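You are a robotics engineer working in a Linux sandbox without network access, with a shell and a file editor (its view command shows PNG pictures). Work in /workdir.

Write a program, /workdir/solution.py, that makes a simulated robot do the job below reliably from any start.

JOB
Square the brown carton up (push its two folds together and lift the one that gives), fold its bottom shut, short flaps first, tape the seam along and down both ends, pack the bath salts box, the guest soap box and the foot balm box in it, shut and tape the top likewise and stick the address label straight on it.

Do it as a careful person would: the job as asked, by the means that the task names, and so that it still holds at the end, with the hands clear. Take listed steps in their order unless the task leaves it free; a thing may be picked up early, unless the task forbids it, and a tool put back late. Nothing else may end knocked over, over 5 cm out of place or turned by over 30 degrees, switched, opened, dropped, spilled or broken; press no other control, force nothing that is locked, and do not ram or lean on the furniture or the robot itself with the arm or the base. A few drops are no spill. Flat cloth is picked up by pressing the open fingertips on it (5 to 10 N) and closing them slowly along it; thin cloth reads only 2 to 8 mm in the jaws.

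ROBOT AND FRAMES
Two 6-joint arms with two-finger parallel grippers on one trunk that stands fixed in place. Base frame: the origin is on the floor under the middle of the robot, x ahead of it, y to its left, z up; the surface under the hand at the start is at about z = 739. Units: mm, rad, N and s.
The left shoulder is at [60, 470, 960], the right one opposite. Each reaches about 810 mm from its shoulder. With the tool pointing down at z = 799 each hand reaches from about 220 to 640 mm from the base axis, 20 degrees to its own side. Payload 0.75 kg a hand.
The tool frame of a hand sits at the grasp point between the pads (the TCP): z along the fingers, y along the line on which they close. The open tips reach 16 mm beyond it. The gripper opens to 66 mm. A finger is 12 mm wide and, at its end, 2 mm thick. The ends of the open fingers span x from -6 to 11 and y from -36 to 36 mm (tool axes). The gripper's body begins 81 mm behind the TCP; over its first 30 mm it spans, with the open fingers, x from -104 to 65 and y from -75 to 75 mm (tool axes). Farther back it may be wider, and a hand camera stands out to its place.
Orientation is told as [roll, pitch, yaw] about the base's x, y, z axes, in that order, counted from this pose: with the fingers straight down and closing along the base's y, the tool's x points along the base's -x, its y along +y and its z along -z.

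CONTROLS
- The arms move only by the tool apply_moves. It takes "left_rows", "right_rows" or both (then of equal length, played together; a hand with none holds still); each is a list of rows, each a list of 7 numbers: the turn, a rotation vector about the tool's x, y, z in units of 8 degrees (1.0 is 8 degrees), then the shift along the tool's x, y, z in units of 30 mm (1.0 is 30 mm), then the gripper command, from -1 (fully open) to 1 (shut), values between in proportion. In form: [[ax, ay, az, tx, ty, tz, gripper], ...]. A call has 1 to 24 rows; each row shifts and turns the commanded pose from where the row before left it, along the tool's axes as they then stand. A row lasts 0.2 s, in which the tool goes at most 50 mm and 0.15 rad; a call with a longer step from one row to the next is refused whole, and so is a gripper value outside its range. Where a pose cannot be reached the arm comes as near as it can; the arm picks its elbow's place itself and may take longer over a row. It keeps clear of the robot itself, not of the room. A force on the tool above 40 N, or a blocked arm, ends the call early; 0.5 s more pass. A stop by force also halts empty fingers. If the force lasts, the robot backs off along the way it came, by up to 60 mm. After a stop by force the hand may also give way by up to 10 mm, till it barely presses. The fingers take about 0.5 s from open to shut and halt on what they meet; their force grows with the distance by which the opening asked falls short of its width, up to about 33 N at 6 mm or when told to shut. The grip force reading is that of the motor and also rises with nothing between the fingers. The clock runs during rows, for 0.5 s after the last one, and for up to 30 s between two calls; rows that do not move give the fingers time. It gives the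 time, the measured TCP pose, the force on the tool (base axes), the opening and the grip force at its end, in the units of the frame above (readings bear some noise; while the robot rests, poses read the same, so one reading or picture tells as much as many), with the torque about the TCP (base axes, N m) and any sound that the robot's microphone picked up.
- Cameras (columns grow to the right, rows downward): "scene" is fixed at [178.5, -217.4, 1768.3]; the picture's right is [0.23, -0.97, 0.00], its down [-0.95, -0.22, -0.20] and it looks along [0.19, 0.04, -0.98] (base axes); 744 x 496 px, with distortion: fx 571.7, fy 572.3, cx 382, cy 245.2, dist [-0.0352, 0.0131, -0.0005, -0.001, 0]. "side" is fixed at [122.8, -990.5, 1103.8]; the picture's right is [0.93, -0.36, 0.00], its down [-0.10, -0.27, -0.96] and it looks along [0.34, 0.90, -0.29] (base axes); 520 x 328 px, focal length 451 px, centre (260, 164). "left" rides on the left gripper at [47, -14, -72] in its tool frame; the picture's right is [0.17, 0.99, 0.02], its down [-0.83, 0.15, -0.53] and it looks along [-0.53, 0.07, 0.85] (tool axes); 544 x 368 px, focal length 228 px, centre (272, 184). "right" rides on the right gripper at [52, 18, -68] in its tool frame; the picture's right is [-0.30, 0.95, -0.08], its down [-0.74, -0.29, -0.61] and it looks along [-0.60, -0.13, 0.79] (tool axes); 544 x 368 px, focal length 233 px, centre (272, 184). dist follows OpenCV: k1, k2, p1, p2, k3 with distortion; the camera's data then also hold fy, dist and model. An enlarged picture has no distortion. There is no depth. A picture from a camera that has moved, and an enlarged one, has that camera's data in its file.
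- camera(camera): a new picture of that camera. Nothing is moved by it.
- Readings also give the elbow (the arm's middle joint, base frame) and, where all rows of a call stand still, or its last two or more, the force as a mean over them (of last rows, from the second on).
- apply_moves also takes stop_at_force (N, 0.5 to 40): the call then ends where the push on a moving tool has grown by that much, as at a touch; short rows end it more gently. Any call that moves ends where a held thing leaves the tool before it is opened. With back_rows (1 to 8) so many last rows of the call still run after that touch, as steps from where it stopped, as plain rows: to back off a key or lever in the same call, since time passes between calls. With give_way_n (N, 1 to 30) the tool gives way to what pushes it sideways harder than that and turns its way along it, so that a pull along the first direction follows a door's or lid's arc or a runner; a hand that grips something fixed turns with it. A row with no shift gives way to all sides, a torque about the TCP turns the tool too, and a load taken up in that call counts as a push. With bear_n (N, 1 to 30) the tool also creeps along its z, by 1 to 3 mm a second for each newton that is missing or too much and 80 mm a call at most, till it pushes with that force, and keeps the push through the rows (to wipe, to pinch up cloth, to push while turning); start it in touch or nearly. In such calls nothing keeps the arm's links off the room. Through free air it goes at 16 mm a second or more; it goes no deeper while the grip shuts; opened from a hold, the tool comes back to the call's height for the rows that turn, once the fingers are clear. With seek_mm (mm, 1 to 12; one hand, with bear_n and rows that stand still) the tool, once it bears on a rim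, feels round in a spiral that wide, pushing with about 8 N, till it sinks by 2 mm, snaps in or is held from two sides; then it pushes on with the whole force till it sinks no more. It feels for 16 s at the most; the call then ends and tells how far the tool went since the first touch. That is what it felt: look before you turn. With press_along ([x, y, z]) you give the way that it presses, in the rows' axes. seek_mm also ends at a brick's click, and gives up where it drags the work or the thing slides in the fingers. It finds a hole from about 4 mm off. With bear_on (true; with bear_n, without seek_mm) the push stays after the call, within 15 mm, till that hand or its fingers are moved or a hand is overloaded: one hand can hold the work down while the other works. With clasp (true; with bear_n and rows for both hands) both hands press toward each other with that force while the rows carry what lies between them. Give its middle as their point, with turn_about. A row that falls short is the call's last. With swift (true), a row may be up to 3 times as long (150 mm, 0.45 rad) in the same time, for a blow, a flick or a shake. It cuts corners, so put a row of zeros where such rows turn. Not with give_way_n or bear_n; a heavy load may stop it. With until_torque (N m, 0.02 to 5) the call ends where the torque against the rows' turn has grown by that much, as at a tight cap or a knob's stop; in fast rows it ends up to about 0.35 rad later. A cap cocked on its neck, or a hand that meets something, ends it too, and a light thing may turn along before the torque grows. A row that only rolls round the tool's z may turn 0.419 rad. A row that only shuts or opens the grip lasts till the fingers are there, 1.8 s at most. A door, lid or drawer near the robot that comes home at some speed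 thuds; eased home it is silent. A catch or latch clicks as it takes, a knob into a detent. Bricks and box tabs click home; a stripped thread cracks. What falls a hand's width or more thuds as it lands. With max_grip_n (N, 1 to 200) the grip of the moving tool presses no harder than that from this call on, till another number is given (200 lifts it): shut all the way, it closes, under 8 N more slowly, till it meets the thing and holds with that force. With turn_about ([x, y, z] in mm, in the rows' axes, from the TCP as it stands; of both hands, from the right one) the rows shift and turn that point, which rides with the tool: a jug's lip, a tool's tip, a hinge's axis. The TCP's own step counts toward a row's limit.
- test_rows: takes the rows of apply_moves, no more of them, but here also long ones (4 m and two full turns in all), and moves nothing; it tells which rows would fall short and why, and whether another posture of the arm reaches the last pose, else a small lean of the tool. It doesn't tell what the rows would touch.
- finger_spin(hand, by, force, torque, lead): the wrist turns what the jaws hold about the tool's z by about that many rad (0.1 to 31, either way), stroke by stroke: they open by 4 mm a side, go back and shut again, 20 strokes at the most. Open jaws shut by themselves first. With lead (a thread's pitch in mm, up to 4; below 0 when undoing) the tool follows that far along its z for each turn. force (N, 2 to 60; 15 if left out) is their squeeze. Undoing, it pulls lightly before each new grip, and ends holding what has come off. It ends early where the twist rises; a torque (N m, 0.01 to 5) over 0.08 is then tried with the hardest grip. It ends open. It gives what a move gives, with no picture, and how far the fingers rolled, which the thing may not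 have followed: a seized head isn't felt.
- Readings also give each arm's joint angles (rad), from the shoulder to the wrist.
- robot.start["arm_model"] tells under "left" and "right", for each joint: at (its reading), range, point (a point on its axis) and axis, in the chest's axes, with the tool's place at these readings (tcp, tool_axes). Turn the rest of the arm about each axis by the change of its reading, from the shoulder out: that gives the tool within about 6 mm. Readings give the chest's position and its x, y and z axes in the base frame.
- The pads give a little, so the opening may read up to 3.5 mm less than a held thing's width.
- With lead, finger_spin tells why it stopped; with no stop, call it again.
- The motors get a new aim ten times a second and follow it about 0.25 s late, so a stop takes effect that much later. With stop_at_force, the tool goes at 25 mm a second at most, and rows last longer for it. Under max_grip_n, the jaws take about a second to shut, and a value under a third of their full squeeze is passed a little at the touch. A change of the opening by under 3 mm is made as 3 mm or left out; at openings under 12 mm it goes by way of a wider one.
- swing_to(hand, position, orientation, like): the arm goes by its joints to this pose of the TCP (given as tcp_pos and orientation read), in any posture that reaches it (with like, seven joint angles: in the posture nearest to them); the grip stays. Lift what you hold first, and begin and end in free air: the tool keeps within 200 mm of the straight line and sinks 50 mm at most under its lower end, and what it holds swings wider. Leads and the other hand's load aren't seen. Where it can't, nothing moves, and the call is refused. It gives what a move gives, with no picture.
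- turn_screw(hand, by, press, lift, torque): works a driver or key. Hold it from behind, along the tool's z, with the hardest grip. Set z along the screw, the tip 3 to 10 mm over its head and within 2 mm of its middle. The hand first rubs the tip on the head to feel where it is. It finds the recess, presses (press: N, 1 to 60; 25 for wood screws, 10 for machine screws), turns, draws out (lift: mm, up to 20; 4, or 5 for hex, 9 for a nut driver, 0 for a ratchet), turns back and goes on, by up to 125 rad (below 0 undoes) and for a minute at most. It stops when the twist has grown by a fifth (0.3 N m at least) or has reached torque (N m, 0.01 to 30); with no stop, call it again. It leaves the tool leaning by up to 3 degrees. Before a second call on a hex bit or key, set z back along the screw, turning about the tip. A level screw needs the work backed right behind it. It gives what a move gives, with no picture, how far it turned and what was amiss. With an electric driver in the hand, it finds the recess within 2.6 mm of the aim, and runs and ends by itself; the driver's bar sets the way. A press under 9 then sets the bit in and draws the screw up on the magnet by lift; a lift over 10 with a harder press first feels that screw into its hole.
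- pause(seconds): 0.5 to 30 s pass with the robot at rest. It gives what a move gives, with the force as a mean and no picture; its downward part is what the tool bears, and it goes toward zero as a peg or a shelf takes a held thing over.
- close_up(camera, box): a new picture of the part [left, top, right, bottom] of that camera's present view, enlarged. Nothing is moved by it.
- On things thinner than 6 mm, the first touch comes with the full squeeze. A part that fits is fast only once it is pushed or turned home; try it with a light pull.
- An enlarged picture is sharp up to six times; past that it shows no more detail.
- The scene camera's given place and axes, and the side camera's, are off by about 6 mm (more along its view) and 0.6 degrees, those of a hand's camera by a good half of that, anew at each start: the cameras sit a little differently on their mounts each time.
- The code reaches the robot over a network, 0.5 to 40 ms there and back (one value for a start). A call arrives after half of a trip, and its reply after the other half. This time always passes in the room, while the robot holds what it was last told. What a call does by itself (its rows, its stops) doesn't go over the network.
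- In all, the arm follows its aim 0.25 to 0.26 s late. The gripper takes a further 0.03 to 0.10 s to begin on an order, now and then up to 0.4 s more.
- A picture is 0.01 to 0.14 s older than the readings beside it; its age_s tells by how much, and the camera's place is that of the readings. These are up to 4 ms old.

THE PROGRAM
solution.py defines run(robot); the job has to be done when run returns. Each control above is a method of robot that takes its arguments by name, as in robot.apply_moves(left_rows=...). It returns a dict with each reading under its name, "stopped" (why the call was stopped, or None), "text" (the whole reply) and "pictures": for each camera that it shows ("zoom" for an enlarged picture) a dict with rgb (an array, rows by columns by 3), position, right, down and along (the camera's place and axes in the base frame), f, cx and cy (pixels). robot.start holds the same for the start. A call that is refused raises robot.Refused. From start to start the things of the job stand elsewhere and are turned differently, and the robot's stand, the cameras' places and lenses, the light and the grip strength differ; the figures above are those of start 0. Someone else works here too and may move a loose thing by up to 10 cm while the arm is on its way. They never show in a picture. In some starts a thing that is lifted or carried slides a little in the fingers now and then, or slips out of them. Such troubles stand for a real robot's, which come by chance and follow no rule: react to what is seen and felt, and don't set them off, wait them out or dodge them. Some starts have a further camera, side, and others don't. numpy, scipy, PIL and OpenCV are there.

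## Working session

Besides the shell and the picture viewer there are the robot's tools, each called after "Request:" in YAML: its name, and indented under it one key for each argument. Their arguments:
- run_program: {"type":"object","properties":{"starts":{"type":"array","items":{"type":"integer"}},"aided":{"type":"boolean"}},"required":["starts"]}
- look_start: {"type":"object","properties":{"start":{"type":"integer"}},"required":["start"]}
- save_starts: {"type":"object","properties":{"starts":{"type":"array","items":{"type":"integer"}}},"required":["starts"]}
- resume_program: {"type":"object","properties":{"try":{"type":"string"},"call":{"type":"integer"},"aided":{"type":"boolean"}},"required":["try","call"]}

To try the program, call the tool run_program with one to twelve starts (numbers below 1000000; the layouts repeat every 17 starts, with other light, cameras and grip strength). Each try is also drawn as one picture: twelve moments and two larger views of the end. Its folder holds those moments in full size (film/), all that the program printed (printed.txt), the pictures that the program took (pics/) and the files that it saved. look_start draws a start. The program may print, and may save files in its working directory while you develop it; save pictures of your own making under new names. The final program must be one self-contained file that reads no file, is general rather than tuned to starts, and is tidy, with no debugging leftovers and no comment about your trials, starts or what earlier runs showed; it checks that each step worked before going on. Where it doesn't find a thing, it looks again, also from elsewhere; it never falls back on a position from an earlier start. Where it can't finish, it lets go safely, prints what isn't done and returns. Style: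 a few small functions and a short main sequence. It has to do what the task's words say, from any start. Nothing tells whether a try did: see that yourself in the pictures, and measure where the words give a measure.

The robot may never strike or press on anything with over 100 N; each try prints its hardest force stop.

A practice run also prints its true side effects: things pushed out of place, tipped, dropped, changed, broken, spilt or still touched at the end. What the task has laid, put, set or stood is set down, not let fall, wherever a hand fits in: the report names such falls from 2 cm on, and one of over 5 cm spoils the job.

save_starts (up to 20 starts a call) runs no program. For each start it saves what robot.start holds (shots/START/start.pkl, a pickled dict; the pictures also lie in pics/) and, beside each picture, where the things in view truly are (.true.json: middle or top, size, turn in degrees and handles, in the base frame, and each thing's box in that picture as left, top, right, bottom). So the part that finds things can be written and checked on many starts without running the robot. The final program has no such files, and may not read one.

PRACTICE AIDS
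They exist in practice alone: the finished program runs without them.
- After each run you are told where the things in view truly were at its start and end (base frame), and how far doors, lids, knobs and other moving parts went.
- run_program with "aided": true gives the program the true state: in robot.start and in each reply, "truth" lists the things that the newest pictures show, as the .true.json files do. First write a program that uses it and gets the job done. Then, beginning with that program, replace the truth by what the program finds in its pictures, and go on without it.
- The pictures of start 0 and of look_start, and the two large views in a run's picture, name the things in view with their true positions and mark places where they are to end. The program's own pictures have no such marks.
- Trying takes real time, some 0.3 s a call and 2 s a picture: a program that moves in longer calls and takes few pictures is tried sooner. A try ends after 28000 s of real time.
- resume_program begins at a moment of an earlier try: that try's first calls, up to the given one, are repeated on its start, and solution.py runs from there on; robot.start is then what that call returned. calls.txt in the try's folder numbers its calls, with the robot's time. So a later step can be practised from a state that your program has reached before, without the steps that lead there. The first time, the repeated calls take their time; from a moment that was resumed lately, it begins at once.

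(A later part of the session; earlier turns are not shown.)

```bash
cd /workdir && cat src/h_flaps.py src/i_tape.py
```

```text
# ---------------------------------------------------------------- folding the flaps

FRONT, RIGHT, BACK, LEFT = range(4)


def standing(cell, x, y, yaw, corner=90, flaps=(0,) * 8):
    """The carton on its open lower flaps or, once these are shut, on its bottom."""
    height = HALF_HEIGHT[0] + (CARD / 2 if flaps[4] else FLAP)
    return Carton(np.array([x, y, cell.table + height]), about_z(yaw), corner, tuple(flaps))


def hinge(carton, side):
    """The frame of an upper flap's hinge: x along it, y inward, z up."""
    middle, R, half = carton.blocks()[3 * side]
    return middle + half[2] * R[:, 2], R


def flap_angle(view, carton, side, expected):
    """The angle at which a flap's free edge shows; the expected one where it doesn't."""
    (origin, R), angles = hinge(carton, side), np.arange(-10, 101)
    edge = origin + np.arange(-60, 61, 2)[:, None] * R[:, 0] + FLAP * (sin(angles)[:, None] * R[:, 1] + cos(angles)[:, None] * Z)[:, None]
    before, on, beyond = (sample(view.rgb, view.pixels(edge + inward * R[:, 1])) for inward in (-3, 0, 3))
    step, flutes = np.linalg.norm(before - beyond, axis=2)[:, 2:], np.linalg.norm(on[:, 2:] - on[:, :-2], axis=2)
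    clearness = np.percentile(step + 2 * flutes, 40, axis=1) / (1 + ((angles - expected) / 25) ** 2)
    return angles[clearness.argmax()] if clearness.max() > 0.08 else expected


def find_standing(cell, view, old):
    """The standing carton with the angles of its upper flaps: about as it was, or where the picture is brown."""
    mask, shut = view.mask(BROWN), old.flaps[FRONT] == old.flaps[BACK] == 90
    bent = [angle != 0 and not shut for angle in old.flaps[:4]]

    def model(x):
        return standing(cell, *x[:4], (*x[4:], *old.flaps[4:]))

    guesses = [(*old.middle[:2], old.yaw, old.corner)]
    for middle, _, _, yaw, _ in patches(view, flat_mask(view), old.middle[2] + 20, 5)[:2]:
        guesses += [(*middle[:2], old.yaw + wrap(yaw - old.yaw, 180) * k, corner) for k in (0, 1) for corner in (90, 60)]
    rated = [(0.45, None)]
    for guess in guesses:
        x = np.array([*guess, *old.flaps[:4]])
        for reaches in (30, 12), (20, 8), (8, 4):
            x, seen = fit(lambda x: [(view, view.pose, model(x).blocks(), mask)], x, [30, 30, 10, 6, *np.where(bent, 3, 0.01 if shut else 1)], reaches, inner=True)
            x[4:] = [flap_angle(view, model(x), side, old.flaps[side]) if bent[side] else 90 * shut for side in range(4)]
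        rated.append((seen[0], model(x)))
        if seen[0] > 0.55:
            break
    cell.angles("seen", len(rated) - 1, x, seen * 100, tcarton(cell)[0] if cell.truth else "")  # DEV
    return max(rated, key=lambda r: r[0])[1]


def see_standing(cell, *expected):
    """Find the standing carton again; the angles of some flaps may be expected anew, as (side, angle)."""
    old = cell.carton._replace(flaps=tuple(dict(expected).get(*flap) for flap in enumerate(cell.carton.flaps)))
    cell.carton = cell.seek("carton", lambda view: find_standing(cell, view, old), old.middle, 260)
    return cell.carton


def pinch_pose(frame, axes, angle, radius=44):
    R = turn(frame[1][:, 0], -angle)
    return eased("right", tips_at(frame[0] + radius * R @ Z, R @ axes))


def on_flap(frame, angle, off=0):
    """The point on a flap's outer face at which a finger pushes it."""
    radius = np.interp(angle, [20, 90, 120], [58, 44, 36])
    return frame[0] + frame[1] @ turn(X, -angle) @ [0, -CARD / 2 - off, radius]


def astride(frame, axes, point, width=66):
    """The upright hand astride a hinge, with the tip of its outer finger on a point."""
    return eased("right", tips_at(point + width / 2 * frame[1][:, 1], axes))


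def across(carton, side):
    """The upright right hand with its jaws across a flap."""
    return about_z(carton.yaw + carton.corner * (side % 2)) @ DOWN


def bend_flap(cell, side, angle):
    """Turn a flap in a pinch; it springs back about half way."""
    frame, axes, begin = hinge(cell.carton, side), across(cell.carton, side), cell.carton.flaps[side]
    arc = [pinch_pose(frame, axes, a) for a in np.linspace(begin, angle, 5)]
    cell.reach(right=[pinch_pose(frame, axes, begin, 100)] + arc, right_width=50, height=1020)
    cell.arrive(right=arc[0])
    cell.jaws(right=0)
    arc = [shifted(pose, -6 * Z) for pose in arc]
    cell.move(right=arc, speed=100, rest=25)
    cell.move(right=arc[3:1:-1], speed=100)
    cell.jaws(right=66)
    cell.move(right=pinch_pose(frame, axes, 0, 110))
    keep_in_place(cell, (side, (begin + angle) / 2))


def push_short_flaps(cell):
    """Push the short flaps down in turn, while the other hand keeps the light carton from sliding."""
    near, far, axes = hinge(cell.carton, LEFT), hinge(cell.carton, RIGHT), across(cell.carton, RIGHT)
    steps = {side: [(begin, 12)] + [(a, 0) for a in (*np.linspace(begin, 96, 6), 112)]
             for side, begin in enumerate(cell.carton.flaps)}
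    left = [eased("left", tips_at(on_flap(near, *step), leaning(near[1][:, 1], 40))) for step in steps[LEFT]]
    right = [astride(far, axes, on_flap(far, *step), 50) for step in steps[RIGHT]]
    cell.reach([eased("left", shifted(left[0], 45 * Z))] + left, [shifted(right[0], 45 * Z)] + right, height=1020, left_width=0, right_width=50)
    cell.move(left[:2], right[:2], speed=80)
    cell.move(right=right[2:-1], speed=60)
    cell.move(left[2:-1], speed=60)
    cell.move(shifted(left[-1], -15 * Z), right[-1], speed=60, rest=25)
    cell.angles(near[1].T @ (cell.tips("left") - near[0]), far[1].T @ (cell.tips("right") - far[0]) - 25 * Y)  # DEV
    cell.move(left[-2:2:-1] + [eased("left", shifted(left[3], 50 * Z))], right[-2:2:-1] + [shifted(right[3], 50 * Z)], speed=100)
    keep_in_place(cell, (LEFT, 66), (RIGHT, 62))


def crease(cell, side):
    """Squeeze a short flap toward its wall, so far that it stays level afterwards."""
    frame, axes = hinge(cell.carton, side), across(cell.carton, side)

    def pose(inward, height, width=66):
        return astride(frame, axes, frame[0] + frame[1] @ [0, inward, height], width)

    cell.reach(right=pose(-16, 100), right_width=66, height=1000)
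    cell.arrive(right=pose(-16, 40))
    for step in (-15, 15, 66), (-13, -8, 66), (-6, -28, 66), (-2, -28, 44), (-2, -28, 20):
        cell.grip["right"] = 1 - step[2] / 33
        cell.track(right=pose(*step))
    cell.angles(cell.width("right"), frame[1].T @ (cell.tips("right") - frame[0]))  # DEV
    cell.call("pause", seconds=6)
    cell.grip["right"] = -1
    cell.move(right=[cell.leading("right", pose(-10, h)) for h in (-20, 110)], speed=60)
    keep_in_place(cell, (side, 92))


def hold_pose(carton, along=-80):
    """The open left hand on both long flaps."""
    return eased("left", tips_at(carton.at(along, 0, HALF_HEIGHT[0] + CARD), leaning(heading(carton.yaw - 32), 48)))


def after_folding(carton):
    """Where the carton gets to as its long flaps are pushed down."""
    shift, swivel = ([-4, 0, 0], 3.5) if carton.flaps[4] else ([6, 2, 0], 7)
    return carton._replace(middle=carton.middle + shift, axes=about_z(carton.yaw + swivel))


def push_long_flaps(cell):
    """Squeeze the long flaps together and push them down, the near one ahead. The left arm gives sideways, so it aims far ahead."""
    carton, (far, F), (near, N) = cell.carton, hinge(cell.carton, BACK), hinge(cell.carton, FRONT)

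    def left(lean, *places):
        return [eased("left", tips_at(far + F @ [8, *place], leaning(heading(carton.yaw + lean[0]), lean[1]))) for place in places]

    def whole(lean):
        return left(lean, (-24, 105), (-18, 61), (60, 55), (60, 0)) + [hold_pose(carton)]

    right = [tips_at(near + N @ [46, *place], leaning(N[:, 1], np.interp(near[2] + place[1], [820, 920], [20, 36]))) for place in
             ((-24, 105), (-18, 60), (-4, 60), (9, 59), (24, 55), (44, 40), (55, 18), (58, -3), (58, -5 if carton.flaps[4] else -12))]
    lean = best(itertools.product((-35, -42, -50), (62, 54, 46)), lambda lean: [best_posture("left", whole(lean))[1]], 6, "fold the long flaps")
    cell.reach(whole(lean), right, height=1020, left_width=0, right_width=66)
    cell.move(left(lean, (-18, 61), (-2, 61), (44, 59), (74, 52)), right[1:5], speed=90, rest=1)
    cell.settle(left(lean, (27, 54)), within=5, tries=3, rest=1)
    ahead = max(71, F[:, 1] @ (cell.aim["left"][0] - cell.pose("left")[0]) + 42)
    cell.angles("squeezed", ahead, F.T @ (cell.tips("left") - far))  # DEV
    cell.trace = lambda i: (F.T @ (cell.tips("left") - far), N.T @ (cell.tips("right") - near))  # DEV
    cell.move(left(lean, (ahead, 36), (ahead, 18), (ahead - 3, -4), (62, -20)), right[5:], speed=70)
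    cell.angles("long", F.T @ (cell.tips("left") - far), N.T @ (cell.tips("right") - near))  # DEV


def fold_long_flaps(cell):
    """Fold the long flaps. The left hand ends holding both."""
    keep_in_place(cell, *((side, min(cell.carton.flaps[side], 55)) for side in (FRONT, BACK)))
    cell.carton = cell.carton._replace(flaps=(90,) * 4 + cell.carton.flaps[4:])
    push_long_flaps(cell)
    cell.call("pause", seconds=8)
    hold = hold_pose(find_standing(cell, cell.eyes.around(cell.carton.middle, 260), cell.carton) or after_folding(cell.carton))
    cell.shift(85 * Z, speed=80)
    cell.grip["left"] = -1
    cell.move([shifted(hold, h * Z) for h in (55, -2)], speed=80)
    cell.bear("left", 14)
    cell.shift(right=80 * Z)
    cell.park("right")
    off = see_standing(cell).axes.T @ (cell.tips("left") - tips_of(hold_pose(cell.carton)))
    cell.angles("held", off)  # DEV
    if (np.abs(off) > [20, 15, 7]).any():
        raise Mishap("the long flaps would not shut")


@persistent
def fold_short_flaps(cell):
    keep_in_place(cell)
    for _ in range(3):
        for side in LEFT, RIGHT, LEFT, RIGHT:
            if cell.carton.flaps[side] < 12:
                bend_flap(cell, side, 45)
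        if min(cell.carton.flaps[LEFT], cell.carton.flaps[RIGHT]) < 45:
            push_short_flaps(cell)
        for side in LEFT, RIGHT:
            if cell.carton.flaps[side] >= 45:
                crease(cell, side)
        if min(cell.carton.flaps[LEFT], cell.carton.flaps[RIGHT]) > 75:
            return
    raise Failed("the short flaps would not stay down")


# ---------------------------------------------------------------- taping

ORIGIN = np.zeros(3), np.eye(3)
HANDLE, NOSE, DROOP = np.array([-46, -18, -3]), np.array([154, -51, -29]), 42
END, TOP = LONG / 2 + CARD + 12, HALF_HEIGHT[0] + CARD + 12


def gun_grasp(gun, tilt, twist=0):
    return gun[0] + gun[1] @ HANDLE, gun[1] @ leaning(heading(twist), tilt, 180)


USUAL_HOLD = shifted(gun_grasp(ORIGIN, DROOP + 7), [-9, 0, -7])  # it sags a little once it hangs free


def gun_lift(gun, tilt, twist):
    """The hand's path from above the handle on; the gun turns in a light grip while its nose rests on the table."""
    grasp = gun_grasp(gun, tilt, twist)
    path = [shifted(grasp, -70 * grasp[1][:, 2]), grasp]
    for t, lift in (0.5, 0), (1, 0), (1, 90):
        lean = tilt + t * (min(tilt, 6) - tilt)
        place = gun[0] + gun[1] @ (NOSE + about_y(t * (DROOP - lean)) @ (HANDLE - NOSE)) + lift * Z
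        beyond = max(0, norm((place - SHOULDER["right"])[:2]) - 560)
        path.append((place - t * beyond * outward("right", place), gun_grasp(gun, lean, twist)[1]))
    return path


def plan_lift(cell, gun):
    def margins(path):
        yield from cell.margins("right", path, cell.obstacles("gun", "trunk"))
        yield gap(hand_blocks("right", path[1]), TRUNK) - 18

    return best((gun_lift(gun, tilt, twist) for tilt in (0, 10, 20, 28, 36, -12, -24) for twist in (0, 7, -7, 14, -14)),
                margins, 8, "grasp the tape gun")


def pick_gun(cell):
    at_home = cell.gun is cell.gun_home and bool(cell.solids["gun"])
    for again in range(6):
        if again or not cell.solids["gun"]:
            cell.park("right")
            cell.see_gun()
            cell.gun_home = cell.gun if at_home else cell.gun_home
        before, path = cell.gun, plan_lift(cell, cell.gun)
        cell.reach(right=path, right_width=66, height=1000)
        if (seen := refind_gun(cell.eyes.look("right"), cell.gun)) or again % 2:
            cell.say("gun", seen and (before[1].T @ (seen[0] - before[0]), rotvec(seen[1] @ before[1].T)[2]), refind_gun.dbg[1] * 100)  # DEV
            path = [carried(pose, before, seen or before) for pose in path]
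            cell.arrive(right=path[1], speed=80)
            cell.jaws(right=0, force=12, rest=5)
            cell.gun_hold, cell.solids["gun"], at_home = USUAL_HOLD, [], False
            if cell.move(right=path[2:4], speed=80) and cell.jaws(right=0) and cell.move(right=path[4]) and 18 < cell.width("right") < 26:
                cell.push["right"] = 4.3 * Z
                return
            cell.jaws(right=66)
            cell.move(right=path[4])
    raise Failed("the tape gun could not be picked up")


def put_gun(cell, place):
    """Lay the gun down, nose first."""
    slid = place[1] @ (cell.gun_hold[0] - HANDLE) * [0.7, 0.7, 0]
    path = [shifted(pose, slid) for pose in plan_lift(cell, place)[::-1]]
    cell.reach(right=path, height=min(1080, cell.aim["right"][0][2] + 60))
    cell.arrive(right=shifted(path[1], 10 * Z), within=4)
    cell.push["right"] = 0 * Z
    cell.move(right=path[1:4], speed=60)
    cell.jaws(right=66)
    cell.move(right=path[4])
    cell.gun, cell.solids["gun"] = place, gun_blocks(place)


@persistent
def move_gun(cell, place):
    pick_gun(cell)
    put_gun(cell, place)
    cell.park()


def return_gun(cell):
    """See to it that the gun lies where it was found."""
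    for _ in range(4):
        cell.see_gun()
        cell.say("gun lies", cell.gun_home[1].T @ (cell.gun[0] - cell.gun_home[0]), rotvec(cell.gun[1] @ cell.gun_home[1].T)[2])  # DEV
        if norm(cell.gun[0] - cell.gun_home[0]) < 32 and norm(rotvec(cell.gun[1] @ cell.gun_home[1].T)) < 18:
            return
        move_gun(cell, cell.gun_home)
    raise Failed("the tape gun does not lie in its place")


def clear_gun(cell, needed):
    """Lay the gun aside for the time being, if it lies where room is needed."""
    def margins(place):
        yield gap(gun_blocks(place), needed) - 10
        yield gap(gun_blocks(place), cell.obstacles("gun")) - 10
        yield norm((place[0] + place[1] @ HANDLE - SHOULDER["right"])[:2]) - 250
        yield 620 - norm((place[0] + place[1] @ HANDLE - SHOULDER["right"])[:2])

    if gap(cell.solids["gun"], needed) < 5:
        shifts = sorted(itertools.product(range(-60, 61, 20), range(0, -221, -20), [0]), key=norm)
        move_gun(cell, best((shifted(cell.gun_home, by) for by in shifts), margins, 15, "lay the tape gun aside"))


def gun_at(carton, along, height, lean, aside=0):
    """The upright gun with its roller at a place by the seam; the lean is positive with the handle ahead."""
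    R = about_z(carton.yaw) @ about_y(-lean) @ np.column_stack([-Z, X, -Y])
    return carton.at(along, aside, height) - R @ ROLLER, R


def holding(cell, gun):
    """The pose of the right hand that brings the gun in it into a pose."""
    return carried(cell.gun_hold, ORIGIN, gun)


def see_held_gun(cell):
    """Measure how the gun sits in the fingers."""
    hand, before = cell.pose("right"), cell.gun_hold

    def hold(x):
        return before[0] + x[:3], turn(x[3:], 1) @ before[1]

    def blocks(x):
        gun = carried(ORIGIN, hold(x), hand)
        return ([block(*gun, [-150, -28, -15], [-28, -7, 15]), block(gun[0] + gun[1] @ ROLLER, gun[1] @ about_z(117), [0, 11, -24], [100, 12, 24])]
                + disc(gun, ROLL, 53, -24, 24, 9) + disc(gun, ROLLER, 12, -24, 24, 4))

    view = cell.eyes.look("scene", np.r_[corners(blocks(np.zeros(6))) + [40, 40, 0], corners(blocks(np.zeros(6))) - [40, 40, 0]])
    mask = view.mask(AMBER) | view.mask(RED)
    x, seen = max((fit(lambda x: [(view, view.pose, blocks(x), mask)], [0, 0, 0, 0, droop, 0], [5, 1.5, 4, 1, 8, 1], (20, 8, 4))
                   for droop in (0, -8, 8)), key=lambda result: result[1][0])
    cell.gun_hold = hold(x) if seen[0] > 0.4 else before
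    cell.dbg = view, blocks(x), mask  # DEV
    cell.say("hold", cell.gun_hold[0], rotvec(cell.gun_hold[1] @ leaning(X, 0, 180).T), seen * 100)  # DEV


def roller_path(cell, steps):
    return [holding(cell, gun_at(cell.carton, *step)) for step in steps]


READY = [(END + 22, TOP, -25), (END + 22, 30, -36)]
UP_AND_OVER = [(END - 22, 54, -46), (END - 14, TOP + 4, -46), (END - 15, TOP + 18, -38), (94, TOP + 10, -20),
               (92, TOP - 15, -12, -7), (40, TOP - 15, 0, -8)]
ALONG = [(-20, TOP - 15, 12, -8), (-70, TOP - 15, 22, -6)]
OVER = [(-108, TOP - 15, 40, -3), (-END - 4, TOP - 8, 54), (-END - 12, TOP - 8, 56), (-END - 4, 40, 61)]


def steady_pose(carton):
    """The left hand on the far flap, beside the gun's way."""
    return tips_at(carton.at(0, 52, HALF_HEIGHT[0] + CARD), leaning(heading(carton.yaw - 42), 64))


def roll(cell, steps, speed=50):
    """Run the roller through places by the seam. Tells what was heard."""
    cell.sounds.clear()
    cell.trace = lambda i: [(np.array(steps[i]), cell.carton.axes.T @ (T[0] + T[1] @ ROLLER - cell.carton.middle), cell.carton.axes.T @ rotvec(T[1] @ gun_at(cell.carton, *steps[i])[1].T), "M", 10 * cell.carton.axes[:, 1] @ cell.now["right_moment"]) for T in [tgun(cell)]][0]  # DEV
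    if not cell.move(right=roller_path(cell, steps), speed=speed):
        raise Mishap("the tape gun was stopped on its way")
    return cell.sounds


def stick(cell, end, height, lean, overlaps):
    """Press the roller on an end wall, ever harder, till the tape is heard to take. Gives how far in to aim along that wall."""
    for overlap in overlaps:
        if "rip" in roll(cell, [(end * (END - overlap), height, lean)]):
            break
    return end * (END - overlap - 4 - 2 * end)


def roller_place(cell):
    gun = carried(ORIGIN, cell.gun_hold, cell.pose("right"))
    return cell.carton.axes.T @ (gun[0] + gun[1] @ ROLLER - cell.carton.middle)


def feel_top(cell):
    """Correct the height of the gun in the fingers while its roller stands on the carton."""
    cell.say("felt", roller_place(cell) - TOP * Z)  # DEV
    cell.gun_hold = shifted(cell.gun_hold, (roller_place(cell)[2] - TOP) * carried(ORIGIN, cell.gun_hold, cell.pose("right"))[1][2])


def lift_left_hand(cell):
    if cell.push["left"].any():
        cell.bear("left", 0)
        cell.grip["left"] = 1
        cell.move([shifted(cell.aim["left"], 40 * Z), shifted(steady_pose(cell.carton), 40 * Z + 130 * heading(cell.carton.yaw + 135))])


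def lay_strip(cell):
    """Lay a strip up the right end, along the seam and down the left end, where the blade cuts it."""
    roll(cell, [(END + 4, 22, -43)])
    along = stick(cell, 1, 24, -44, (22, 26, 30))
    roll(cell, [(along, 24, -44), (along, 46, -44)] + UP_AND_OVER)
    lift_left_hand(cell)
    feel_top(cell)
    roll(cell, ALONG)
    steady = steady_pose(cell.carton)
    steady = shifted(steady, max(0, stretch("left", steady) - 588) * (cell.carton.axes @ [-1, 0.3, 0]))
    cell.move([shifted(steady, h * Z) for h in (30, -2)], speed=100)
    cell.bear("left", 11)
    roll(cell, OVER)
    if roller_place(cell)[2] > 45:  # it still hangs on the edge
        roll(cell, [(-END - 24, TOP, 52), (-END - 16, 40, 58), OVER[-1]])
    along = stick(cell, -1, 44, 61, (30, 34, 38))
    roll(cell, [(along, 44, 61), (along, 10, 58), (along, 14, 55)])
    for lean in 46, 40, 34:
        if "snap" in roll(cell, [(along, 14, lean)]):
            break


def tape_seam(cell):
    """Fetch the gun, tape the seam that the left hand holds shut, and lay the gun down again."""
    pick_gun(cell)
    cell.reach(right=roller_path(cell, READY + UP_AND_OVER + ALONG + OVER), height=1080)
    see_held_gun(cell)
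    with contextlib.suppress(Mishap):
        lay_strip(cell)
    along, _, height = np.clip(roller_place(cell) * [1.35, 1, 1], -150, 150)
    roll(cell, [(along, height + 6, -along / 4.5), (along, TOP + 40, -along / 5)])
    lift_left_hand(cell)
    cell.park("left")
    roll(cell, [(x, TOP + 50, -x / 10) for x in (max(along, 0), 90)], 150)
    if not cell.holds_gun():
        raise Mishap("the tape gun slipped out of the fingers")
    put_gun(cell, cell.gun_home if cell.carton.flaps[4] else cell.gun)


def tape_shows(view, carton, places):
    """For places (along, height) on the tape's way, whether their colour differs from that of the card beside them."""
    rgb = sample(view.rgb, view.pixels(np.array([[carton.at(x, y, z) for y in (-11, -6, 6, 11, -48, -40, 40, 48)] for x, z in places])))
    tint = (rgb[..., 2] + 0.01) / (rgb[..., 0] + 0.01)
    tape_shows.dbg = 100 * (np.median(tint[:, :4], axis=1) - np.median(tint[:, 4:], axis=1))  # DEV
    return np.abs(np.median(tint[:, :4], axis=1) - np.median(tint[:, 4:], axis=1)) > 0.08


def is_taped(cell):
    """Look whether the tape runs along the seam and down both ends."""
    cell.park()
    carton = see_standing(cell)
    shown = [tape_shows(cell.eyes.around(carton.middle, 170), carton, [(x, TOP - 14) for x in range(-100, 101, 10)]).mean()]
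    cell.say("tape", tape_shows.dbg.round())  # DEV
    cell.reach(eased("left", tips_at(carton.at(-200, 0, 70), leaning(heading(carton.yaw - 15), 30))),
               eased("right", tips_at(carton.at(175, 0, 70), leaning(-carton.axes[:, 0], 35, 180))), left_width=66, right_width=66, height=1000)
    for hand, end in ("left", -1), ("right", 1):
        shown.append(tape_shows(cell.eyes.look(hand), carton, [(end * (END - 12), z) for z in range(36, 17, -3)]).mean())
        cell.say("tape", tape_shows.dbg.round())  # DEV
    cell.park()
    cell.say("shown", shown)  # DEV
    return min(shown) > 0.8
```

```bash
cd /workdir && cat src/j_flip.py src/k_pack.py src/l_label.py src/m_main.py; cat dev.py; cat all.sh
```

```text
# ---------------------------------------------------------------- placing the carton and turning it over

PIVOT, CLASP = -30, 6


def clasp_poses(middle, yaw, angle=0, off=0):
    """Shut fingertips nearly square on both end walls. They roll with the carton, the left ones less, as its weight helps."""
    reach = (LONG / 2 + CARD + 1 + off) * heading(yaw)
    return (tips_at(middle - reach, leaning(heading(yaw - 12), 84, np.interp(angle, [0, 50, 140, 180], [-70, -20, -20, 20]))),
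            tips_at(middle + reach, leaning(heading(yaw + 169), 82, 170 - angle)))


def carry(cell, steps):
    """Clasp the carton at the first of some places (middle, yaw, roll), take it through the others and let go."""
    left, right = zip(*(clasp_poses(*step) for step in steps))
    cell.arrive(*clasp_poses(*steps[0], 9))
    cell.move(left[0], right[0], speed=40)
    cell.push = {"left": CLASP * heading(steps[0][1]), "right": -CLASP * heading(steps[0][1])}
    cell.trace = lambda i: [(np.array(T[1:4]) @ (cell.tips("left") - T[0]), np.array(T[1:4]) @ (cell.tips("right") - T[0]), bearing(T[1]), 57 * T[1][2], "roll", bearing([T[3][2], -T[3] @ heading(steps[0][1] + 90)])) for T in [tcarton(cell)]][0]  # DEV
    cell.move(list(left), list(right), speed=80)
    cell.push = {h: 0 * Z for h in HANDS}
    cell.move(left[-1], right[-1], rest=1)
    cell.move(*clasp_poses(*steps[-1], 9), speed=60)


def clasps(carton):
    """The hands' poses at both ends of a roll."""
    return [pair for angle in (0, 180) for pair in zip(HANDS, clasp_poses(carton.at(0, 0, -PIVOT if carton.flaps[4] else PIVOT), carton.yaw, angle, 9))]


def workplace_margins(cell, carton):
    """The room that both hands have for all that they do at the standing carton."""
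    upright, fixed = bool(carton.flaps[4]), cell.obstacles("carton", "gun", *BOXES)
    yield cell.on_table(carton.at(-110, -75, 0)) / 2 + 25 + 15 * upright
    yield cell.on_table(carton.at(110, -75, 0))
    yield gap(carton.blocks(), cell.obstacles("carton", *BOXES) + gun_blocks(cell.gun_home)) - 25
    yield -138 - carton.middle[1] if upright else 595 - stretch("right", tips_at(carton.at(-25, 77, 110), DOWN))
    for hand, pose in clasps(carton)[:2 + 2 * upright]:
        yield min(gap(hand_blocks(hand, pose, 0), fixed) + 8 - 12 * upright, 3 * best_posture(hand, [pose])[1] + 3)
    carton = after_folding(carton)
    yield 595 - stretch("left", steady_pose(carton))
    for step in (END + 4, 22, -44), UP_AND_OVER[1], OVER[-1], (-END, 0, 58):
        pose = carried(USUAL_HOLD, ORIGIN, gun_at(carton, *step))
        yield 570 - stretch("right", pose)
        yield gap(hand_blocks("right", pose), fixed) - 10


def find_workplace(cell, upright):
    """The carton where it has to stand, bottom up or upright."""
    wanted = (405, -165, -51) if upright else (400, -175, -54)
    places = sorted(itertools.product(range(365, 461, 10), range(-235, -119, 10), range(-62, -41, 2)),
                    key=lambda place: norm(np.subtract(place, wanted) * [1, 1, 4]))
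    return best((standing(cell, *place, 90, (0,) * 4 + (90 * upright,) * 4) for place in places),
                lambda carton: workplace_margins(cell, carton), 12, "stand the carton")


def working_room(carton):
    return [block(*carton[:2], [-240, -105, -130], [170, 105, 130])] + [b for hand, pose in clasps(carton) for b in hand_blocks(hand, pose, 0)]


def shifting_steps(old, new):
    """From above the carton to its upper half, and with it to a new place; an upright one slides."""
    lift = 0 if old.flaps[4] else 15
    return [(old.at(0, 0, 130), old.yaw, 0, 18)] + [(carton.at(0, 0, height), carton.yaw, 0)
                                                    for carton, height in ((old, 25), (old, 25 + lift), (new, 25 + lift), (new, 23))]


def reach_clasp(cell, steps):
    cell.reach(*map(list, zip(*(clasp_poses(*step) for step in steps))), left_width=0, right_width=0)


def keep_in_place(cell, *expected):
    """Look at the standing carton with the hands away, and bring it back if it has strayed from the workplace."""
    goal = after_folding(cell.workplace) if cell.carton.flaps[FRONT] else cell.workplace
    for _ in range(4):
        cell.park()
        carton = see_standing(cell, *expected)
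        if norm(carton.middle - goal.middle) < 22 and abs(carton.yaw - goal.yaw) < 4.5:
            return carton
        clear_boxes(cell, working_room(carton))
        clear_gun(cell, working_room(carton))
        steps = shifting_steps(carton, goal)
        reach_clasp(cell, steps)
        carry(cell, steps[1:])
        cell.move(*clasp_poses(goal.at(0, 0, 130), goal.yaw, 0, 18))
        cell.carton = goal._replace(flaps=carton.flaps)
    raise Failed("the carton would not stay in its place")


def turn_over(cell):
    """Carry the carton to the workplace by its upper half, take it again lower down and roll it over."""
    new = cell.workplace = find_workplace(cell, upright=True)
    clear_boxes(cell, working_room(new))
    clear_gun(cell, working_room(cell.carton) + working_room(new))
    cell.park()
    moved = standing(cell, *new.middle[:2], new.yaw)
    across = shifting_steps(see_standing(cell), moved)
    over = ([(moved.at(0, 0, PIVOT), new.yaw, 0)] + [(moved.at(0, 0, PIVOT + 55), new.yaw, angle) for angle in np.linspace(0, 180, 7)]
            + [(new.at(0, 0, -PIVOT), new.yaw, 180)])
    reach_clasp(cell, across + over)
    carry(cell, across[1:])
    carry(cell, over)
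    cell.move(*clasp_poses(new.at(0, 0, 190), new.yaw, 180, 24))
    cell.carton = new


# ---------------------------------------------------------------- packing

# For each box: its place along and across the carton, the height of what it comes to stand on,
# and how far ahead of its middle and how deep it is gripped. The ends stay free for the short flaps.
STOWAGE = {"bath salts": (-20, 11, 7, 22, 20), "guest soap": (41, 25, 7, 10, 12), "foot balm": (-12, 24, 44, 10, 15)}
PACKING_TILT = 25


def packing_grasp(name, box):
    middle, R, half = box
    return tips_at(middle + R @ [STOWAGE[name][3], 0, half[2] - STOWAGE[name][4]], leaning(R[:, 0], PACKING_TILT))


def turned_away(box):
    """The same box with its x pointing away from the right shoulder."""
    return box[0], box[1] @ about_z(180 * (box[1][:, 0] @ outward("right", box[0]) < 0)), box[2]


def packing_margins(cell, name, box):
    grasp = packing_grasp(name, turned_away(box))
    yield 580 - stretch("right", shifted(grasp, 110 * Z))
    yield from cell.margins("right", [shifted(grasp, 110 * Z), grasp], cell.obstacles(name))


def stowing_path(carton, name, half):
    """The right hand's way down between the flaps with a box, leaning toward the middle."""
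    along, across, floor = STOWAGE[name][:3]
    grasp, axes = packing_grasp(name, (*ORIGIN, half)), carton.axes @ about_y(-along / 5) @ about_z(90)
    return [carried(grasp, ORIGIN, (carton.at(along, y, z + half[2] - HALF_HEIGHT[0] - CARD / 2), axes))
            for y, z in ((0, 205), (across / 2, 160), (across, 115), (across, floor + 11))]


def is_packed(cell, name):
    cell.solids["carton"] = keep_in_place(cell).blocks()
    return (np.abs(cell.carton.axes.T @ (cell.see_box(name)[0] - cell.carton.middle))[:2] < [LONG / 2, WIDE / 2]).all()


@persistent
def pack_box(cell, name):
    """Put a box in with the right hand; the left one first brings it within its reach."""
    if is_packed(cell, name):
        return
    spots = [(x, y, bearing(outward("right", np.array([x, y, 0]))) + askew + end) for askew in (0, 15, -15)
             for x, y in sorted(itertools.product(range(260, 520, 20), range(-40, 180, 20)), key=lambda s: np.hypot(s[0] - 345, s[1] - 90))
             for end in (0, 180)]
    for enough in 5, 0, -5:
        if min(packing_margins(cell, name, cell.solids[name][0])) > enough:
            break
        move_box(cell, name, spots, [], lambda spot: packing_margins(cell, name, spot))
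        cell.park("left")
        cell.see_box(name)
    box, _ = pick_box(cell, "right", name, lambda box: [packing_grasp(name, turned_away(box))] * 2)
    path = stowing_path(cell.carton, name, box[2])
    cell.reach(right=path, height=990)
    cell.settle(right=path[0])
    cell.trace = lambda i: [cell.carton.axes.T @ (p - cell.carton.middle) + 52.4 * Z for p in (cell.tips("right"), np.array(cell.truth[name + " box"]["centre"]))] + [cell.truth[name + " box"].get("tilt"), cell.truth[name + " box"]["n"], cell.now["right_force"]]  # DEV
    cell.move(right=[cell.leading("right", pose) for pose in path[1:]], speed=70)
    cell.jaws(right=min(cell.width("right") + 9, 66))
    cell.move(right=path[::-1], speed=100)
    if not is_packed(cell, name):
        raise Mishap(f"the {name} box is not in the carton")


def pack(cell):
    for name in STOWAGE:
        pack_box(cell, name)
        cell.solids[name] = []
    cell.solids["carton"] = []


# ---------------------------------------------------------------- the label

def label_grasp(label, askew, roll, back, up, dip):
    """One finger over and one under the label's free end, which bends up with them."""
    R = label[1] @ about_y(dip)
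    return tips_at(label[0] + label[1] @ [-19 - back, 0, up] - 24 * R[:, 0], R @ leaning(heading(askew), 90, roll))


def label_spot(carton):
    return carton.at(0, 24, HALF_HEIGHT[0] + CARD / 2), carton.axes


def label_paths(label, spot, askew, roll, dip):
    """The left hand's ways to draw the label off the feeder and to lay it down, far end first."""
    low = -24 * sin(dip)
    return ([label_grasp(label, askew, roll, *step, dip) for step in ((28, 60), (28, low), (1, low), (0, 0), (25, 25), (45, 110))],
            [label_grasp(spot, askew, roll, *step) for step in ((0, 110, 0), (-15, 65, 24), (-5, 25, 26), (0, 2, 28), (38, 20, 28), (60, 70, 28))])


def plan_label(cell):
    def margins(paths):
        for path in paths:
            yield 592 - max(stretch("left", pose) for pose in path)
            yield from cell.margins("left", path, cell.obstacles("feeder"), 36)
        yield gap(hand_blocks("left", paths[0][1], 36), TRUNK) - 10

    return best((label_paths(cell.label, label_spot(cell.carton), askew, roll, dip)
                 for dip in (20, 30) for askew in (-30, -38, -20, -46) for roll in (90, -90)), margins, 10, "handle the label")


def dab_pose(carton, *place):
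    middle, axes = label_spot(carton)
    return tips_at(middle + axes @ place, axes @ leaning(heading(110), 24))


def draw_forward(cell, distance):
    """Slide the shut carton toward the right shoulder under the fingertips."""
    path = [tips_at(cell.carton.at(0, -40 - y, HALF_HEIGHT[0] + z), cell.carton.axes @ leaning(Y, 0))
            for y, z in ((0, 50), (0, 0), (distance, 0), (distance, 50))]
    cell.reach(right=path, right_width=0, height=950)
    cell.move(right=path[1], speed=60)
    cell.bear("right", 7)
    cell.move(right=path[2], speed=50)
    cell.bear("right", 0)
    cell.move(right=path[3])
    cell.park()
    cell.carton = cell.carton._replace(middle=cell.carton.at(0, -distance, 0))


def take_label(cell):
    """Draw the label off the feeder and hold it over the carton. Gives the way down, for how it sits in the fingers."""
    for _ in range(8):
        cell.park()
        cell.see_label(cell.label[0], 200)
        carton = see_standing(cell)
        take, lay = plan_label(cell)
        room = gap(hand_blocks("left", take[1], 36), carton.blocks())
        if room < 8:
            draw_forward(cell, 25 - room)
            continue
        cell.reach(take, left_width=36, height=980)
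        seen = find_label(cell.eyes.around(cell.label[0], 120), cell.label[0][2])
        if seen is not None and norm(seen[0] - cell.label[0]) < 4:
            cell.arrive(take[1])
            cell.track(take[2], speed=50)
            cell.grip["left"] = 1
            cell.move(take[3], speed=15, rest=4)
            cell.move(take[4:], speed=60)
            cell.reach(lay, height=980)
            cell.settle(lay[0])
            middle, axes = shifted(label_spot(carton), 103 * Z)
            seen = find_label(cell.eyes.around(middle, 110), middle[2])
            cell.say("label", seen and (axes.T @ (seen[0] - middle), rotvec(axes.T @ seen[1])[2]))  # DEV
            if seen is not None:
                return [carried(carried(lay[0], seen, (middle, axes)), lay[0], pose) for pose in lay]
    raise Failed("the label could not be taken")


def stick_label(cell):
    """Lay the label along the seam, hold it down while the fingers draw back from its glue, and press it on all over."""
    lay = take_label(cell)
    cell.arrive(lay[:2], speed=80)
    cell.track(lay[2:4], speed=50)
    hold = [dab_pose(cell.carton, 25, 0, z) for z in (60, 0)]
    dabs = [dab_pose(cell.carton, x, y, z) for x in (0, 40, -40) for y in (0, -24, 24) for z in (25, -5, -5, -5, 25)]
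    cell.reach(right=hold + dabs, right_width=0, height=950)
    cell.move(right=hold, speed=60)
    cell.bear("right", 6)
    cell.grip["left"] = 0.5
    cell.shift(7 * Z, rest=3)
    cell.move(lay[4:], speed=50)
    cell.park("left")
    cell.bear("right", 0)
    cell.move(right=hold[:1] + dabs, speed=70)
    cell.park()
    middle, axes = label_spot(see_standing(cell))
    seen = cell.seek("address label", lambda view: find_label(view, middle[2]), middle, 150)
    cell.say("label lies", axes.T @ (seen[0] - middle), rotvec(axes.T @ seen[1])[2])  # DEV
    if norm(seen[0] - middle) > 40 or norm(rotvec(axes.T @ seen[1])) > 8:
        raise Failed("the label does not lie straight on the carton")


# ---------------------------------------------------------------- the job

@persistent
def shut_and_tape(cell):
    fold_long_flaps(cell)
    tape_seam(cell)
    if not is_taped(cell):
        raise Mishap("the tape does not cover the seam and both ends")


def seal(cell):
    """Fold the upper flaps shut, the short ones first, and tape the seam."""
    fold_short_flaps(cell)
    shut_and_tape(cell)


def run(robot):
    cell = Cell(robot)
    steps = [(survey, "finding the things"), (square_up, "squaring the carton up"), (seal, "shutting and taping the bottom"),
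             (turn_over, "turning the carton over"), (pack, "packing the boxes"), (seal, "shutting and taping the top"),
             (stick_label, "sticking the label on"), (return_gun, "putting the tape gun back")]
    try:
        while steps:
            steps[0][0](cell)
            cell.park()
            del steps[0]
    except (Failed, robot.Refused) as reason:
        with contextlib.suppress(Failed, robot.Refused):
            let_go(cell)
        print(f"Stopped because {reason}. Not done: {', '.join(what for _, what in steps)}.")
"""development harness: loads src/*.py into this namespace, logs, saves state for resume"""
import glob, pickle, time, traceback, os
for f in sorted(glob.glob('/workdir/src/*.py')): exec(compile(open(f).read(),f,'exec'))
np.set_printoptions(precision=1,suppress=True,linewidth=200)
from lib0 import project as proj0
import io
def dumps(d,me):
    class P(pickle.Pickler):
        def persistent_id(_,o): return 'me' if o is me else None
    f=io.BytesIO(); P(f).dump(d); return f.getvalue()
def loads(x,me):
    class U(pickle.Unpickler):
        def persistent_load(_,i): return me
    return U(io.BytesIO(x)).load()
def _vs(v): return {**{k:x for k,x in v.__dict__.items() if k not in('rgb','hue','vivid','bright','hiding')},'shape':v.hue.shape}
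def _vl(v,d): v.__dict__.update(d); v.hue=np.broadcast_to(0,d['shape'])
View.__getstate__,View.__setstate__=_vs,_vl
class Dev(Cell):
    def __init__(s,robot,resume=None):
        s.n=0; s.hist={}; s.log=open('log.txt','w'); s.v={}; s.truth={}; s.t0=time.time()
        if resume:
            s.robot=robot
            s.hist={k:v for k,v in pickle.load(open(f'/workdir/runs/{resume[0]}/hist.pkl','rb')).items() if k<=resume[1]}
            s.n=resume[1]; s.rising={h:0 for h in HANDS}; s.__dict__.update(loads(s.hist[s.n],s))
            s.__dict__.setdefault('edges',[(X,176),(-Y,-380)])
            if 'push' not in s.__dict__: s.push={h:Z*s.__dict__.get('load',{h:0})[h] for h in HANDS}
        else:
            Cell.__init__(s,robot); s.cams={c:{**p,'rgb':p['rgb'][:,:,:0]} for c,p in s.now['pictures'].items()}; s.note(s.now)
    def say(s,*a): print(f'[{s.n}]',*[round(x,1) if isinstance(x,float) else x for x in a],file=s.log,flush=True)
    def note(s,r):
        for t in r.get('truth',[]): s.truth[t['name'].replace('brown carton ','')]={**t,'n':s.n}
    def save(s,disk=False):
        d={k:v for k,v in s.__dict__.items() if k not in('robot','hist','log','t0','say','trace')}; d['now']={k:v for k,v in s.now.items() if k not in('pictures','truth','text')}
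        s.hist[s.n]=dumps(d,s)
        if disk: pickle.dump(s.hist,open('hist.pkl','wb'))
    def call(s,name,**kw):
        s.save(); s.n+=1
        r=Arms.call(s,name,**kw); s.note(r)
        if name in('camera','close_up'):
            pic=list(r['pictures'].values())[0]; pickle.dump(pic,open(f'p{s.n:04d}.pkl','wb'))
        if name=='apply_moves':
            extra=[l for l in r['text'].split('\n') if not l.startswith(('left_','right_','chest','t:','right joints allow','left joints allow','stops so far'))]
            if r['stopped'] or extra: s.say('STOP',extra)
        return r
    def move(s,left=None,right=None,rest=0,**kw):
        f=s.__dict__.pop('trace',None)
        if not f or not s.truth or not getattr(s,'tracing',1): return Arms.move(s,left,right,rest=rest,**kw)
        P=as_paths(left,right); N=max(map(len,P.values()))
        for i in range(N):
            ok=Arms.move(s,**{h:p[min(i,len(p)-1)] for h,p in P.items()},rest=rest*(i==N-1),**kw)
            try: s.angles(*f(i))
            except KeyError: s.angles()
            if not ok: return False
        return True
    def show(s,*hs):
        for h in hs or HANDS:
            p,R=s.pose(h); c=s.aim[h]
            s.say(h[0],'tips',s.tips(h),'e',p-c[0],'F',s.now[h+'_force'],'w',s.width(h))
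    def zoom(s,c,P,half):
        pic=s.cams[c]; u,v=proj0(pic,P)[0]; H,W=pic['rgb'].shape[:2]
        d=min(half*pic['f']/((np.array(P)-pic['position'])@pic['along']),W/2); a=d*H/W
        u=np.clip(u,d,W-d); v=np.clip(v,a,H-a)
        r=s.call('close_up',camera=c,box=[int(u-d),int(v-a),int(u+d),int(v+a)])['pictures']['zoom']
        cv2.imwrite(f'z{s.n:04d}.jpg',r['rgb'][...,::-1]); return r
    def snap(s,c):
        r=s.call('camera',camera=c)['pictures'][c]; cv2.imwrite(f'z{s.n:04d}.jpg',r['rgb'][...,::-1]); return r
    def angles(s,*pre):
        f=s.truth.get('brown carton',{})
        s.say(*pre,' '.join(f"{''.join(w[0] for w in k.split())}={t['now']:.0f}" for k,t in sorted(s.truth.items()) if 'now' in t and t['n']==s.n and abs(t['now'])>=1.5 and not(getattr(s,'quiet',0) and abs(t['now']-90)<3.5)),
              '|',*s.fresh([f.get(k) for k in('centre','yaw','tilt')]) if f.get('n')==s.n else '')
    def fresh(s,v):
        o=getattr(s,'lastc',None); w=np.r_[v[0],v[1],v[2] or 0]
        if o is not None and np.abs(o-w).max()<1.5: return ''
        s.lastc=w; return [w]
def harness(body,resume=None):
    def run(robot):
        b=Dev(robot,resume)
        try: body(b)
        except Exception: b.say(traceback.format_exc()[-900:])
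        b.save(True); b.say('END t',b.now['t'],'real',time.time()-b.t0)
    return run
STEPS=[survey,square_up,seal,turn_over,pack,seal,stick_label,return_gun]
def steps(b,first=0,last=8):
    b.quiet=1; b.tracing=0
    for i in range(max(first,b.n>0),last): STEPS[i](b); b.park(); b.say('== done',i,STEPS[i].__name__,np.r_[b.workplace.middle[:2],b.workplace.yaw] if i in(1,3) else '')
def tcarton(b):
    """true frame: centre, ex, n (front->back normal), up (toward bottom flaps), theta"""
    P={k:np.array(b.truth[k]['centre']) for k in('brown carton','back wall','left wall','right wall') if k in b.truth}
    if len(P)<3: return 0*Z,X,Y,Z,0
    if 'brown carton' in P and 'back wall' in P: C=(P['brown carton']+P['back wall'])/2
    else: C=(P['left wall']+P['right wall'])/2
    ex=unit(C-P['left wall'] if 'left wall' in P else P['right wall']-C); w=unit(P['back wall']-C if 'back wall' in P else C-P['brown carton'])
    up=unit(np.cross(ex,w)); return C,ex,np.cross(up,ex),up,0
def hgap(b,L=None,R=None):
    L=L or b.aim['left']; R=R or b.aim['right']
    return round(gaps(body_blocks('left',L)+finger_blocks(L,33*(1-b.grip['left'])),body_blocks('right',R)+finger_blocks(R,33*(1-b.grip['right']))).min())
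class Replay(Dev):
    """offline access to a run's states and pictures"""
    def __init__(s,d):
        s.d=d if '/' in d else '/workdir/runs/'+d; s.hist=pickle.load(open(s.d+'/hist.pkl','rb')); s.pics=sorted(int(f[-8:-4]) for f in glob.glob(s.d+'/p[0-9]*.pkl'))
    def at(s,n): s.__dict__.update(loads(s.hist[n],s)); return s
    def call(s,name,**kw):
        p=pickle.load(open(f'{s.d}/p{s.n:04d}.pkl','rb')); return {'pictures':{kw['camera']:p,'zoom':p}}
    def view(s,E,n):
        off=s.__dict__.get('offsets'); s.at(n); s.offsets=off or s.offsets; p=s.call(0,camera='x')['pictures']['x']; w=E.whole
        c='scene' if p['position'][2]>1500 else min(HANDS,key=lambda h:norm(s.pose(h)[0]-p['position']))
        v=E.look(c); E.whole=w or E.whole; return v
def draw(v,blocks,im=None,col=(255,0,0),pose=None):
    im=((v.rgb*1.15).clip(0,1)*255).astype(np.uint8)[...,::-1].copy() if im is None else im; pose=pose or v.pose
    r=rims(blocks,pose[0],4); P=placed(blocks,r[:,0].astype(int),r[:,1:4])
    for p in v.pixels(P[depths(blocks,pose[0],P)>-1],pose).round().astype(int):
        if 0<=p[0]<im.shape[1] and 0<=p[1]<im.shape[0]: im[p[1],p[0]]=col
    return im
def sheet(ims,cols,w,h=None,f='/workdir/w/a.png'):
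    h=h or w*2//3; out=np.zeros((h*((len(ims)-1)//cols+1),w*cols,3),np.uint8)
    for i,m in enumerate(ims):
        k=min(w/m.shape[1],h/m.shape[0]); m=cv2.resize(m,(int(m.shape[1]*k),int(m.shape[0]*k)),interpolation=cv2.INTER_AREA if k<1 else cv2.INTER_CUBIC); out[i//cols*h:,i%cols*w:][:m.shape[0],:m.shape[1]]=m
    cv2.imwrite(f,out)
def tgun(b):
    t=b.truth['red tape gun']; c=np.array(t['centre']); d=unit(c-t['handles'][0]); y=-b.pose('right')[1][:,1]
    z=unit(np.cross(d,y)); return c,np.column_stack([d,np.cross(z,d),z])@about_z(-10.2)
def getview(r,n,cam='scene'):
    r.at(n-1); E=r.eyes; r.n=n; E.arms=r; w=E.whole; v=E.look(cam); E.whole=w; return v
#!/bin/bash
# logs of the last run number (TAIL lines each)
cd /workdir; r=${1:-$(ls runs | tail -1 | cut -c1-3)}; for d in $(ls -dv runs/${r}_*); do echo "## $d"; grep -E "${G:-.}" $d/log.txt | sed 's/ bw=[0-9]*//; s/ rw=[0-9]*//g; s/\.0\b//g; s/  */ /g; s/, / /g' | cut -c1-${W:-200} | tail -${TAIL:-8}; done
```

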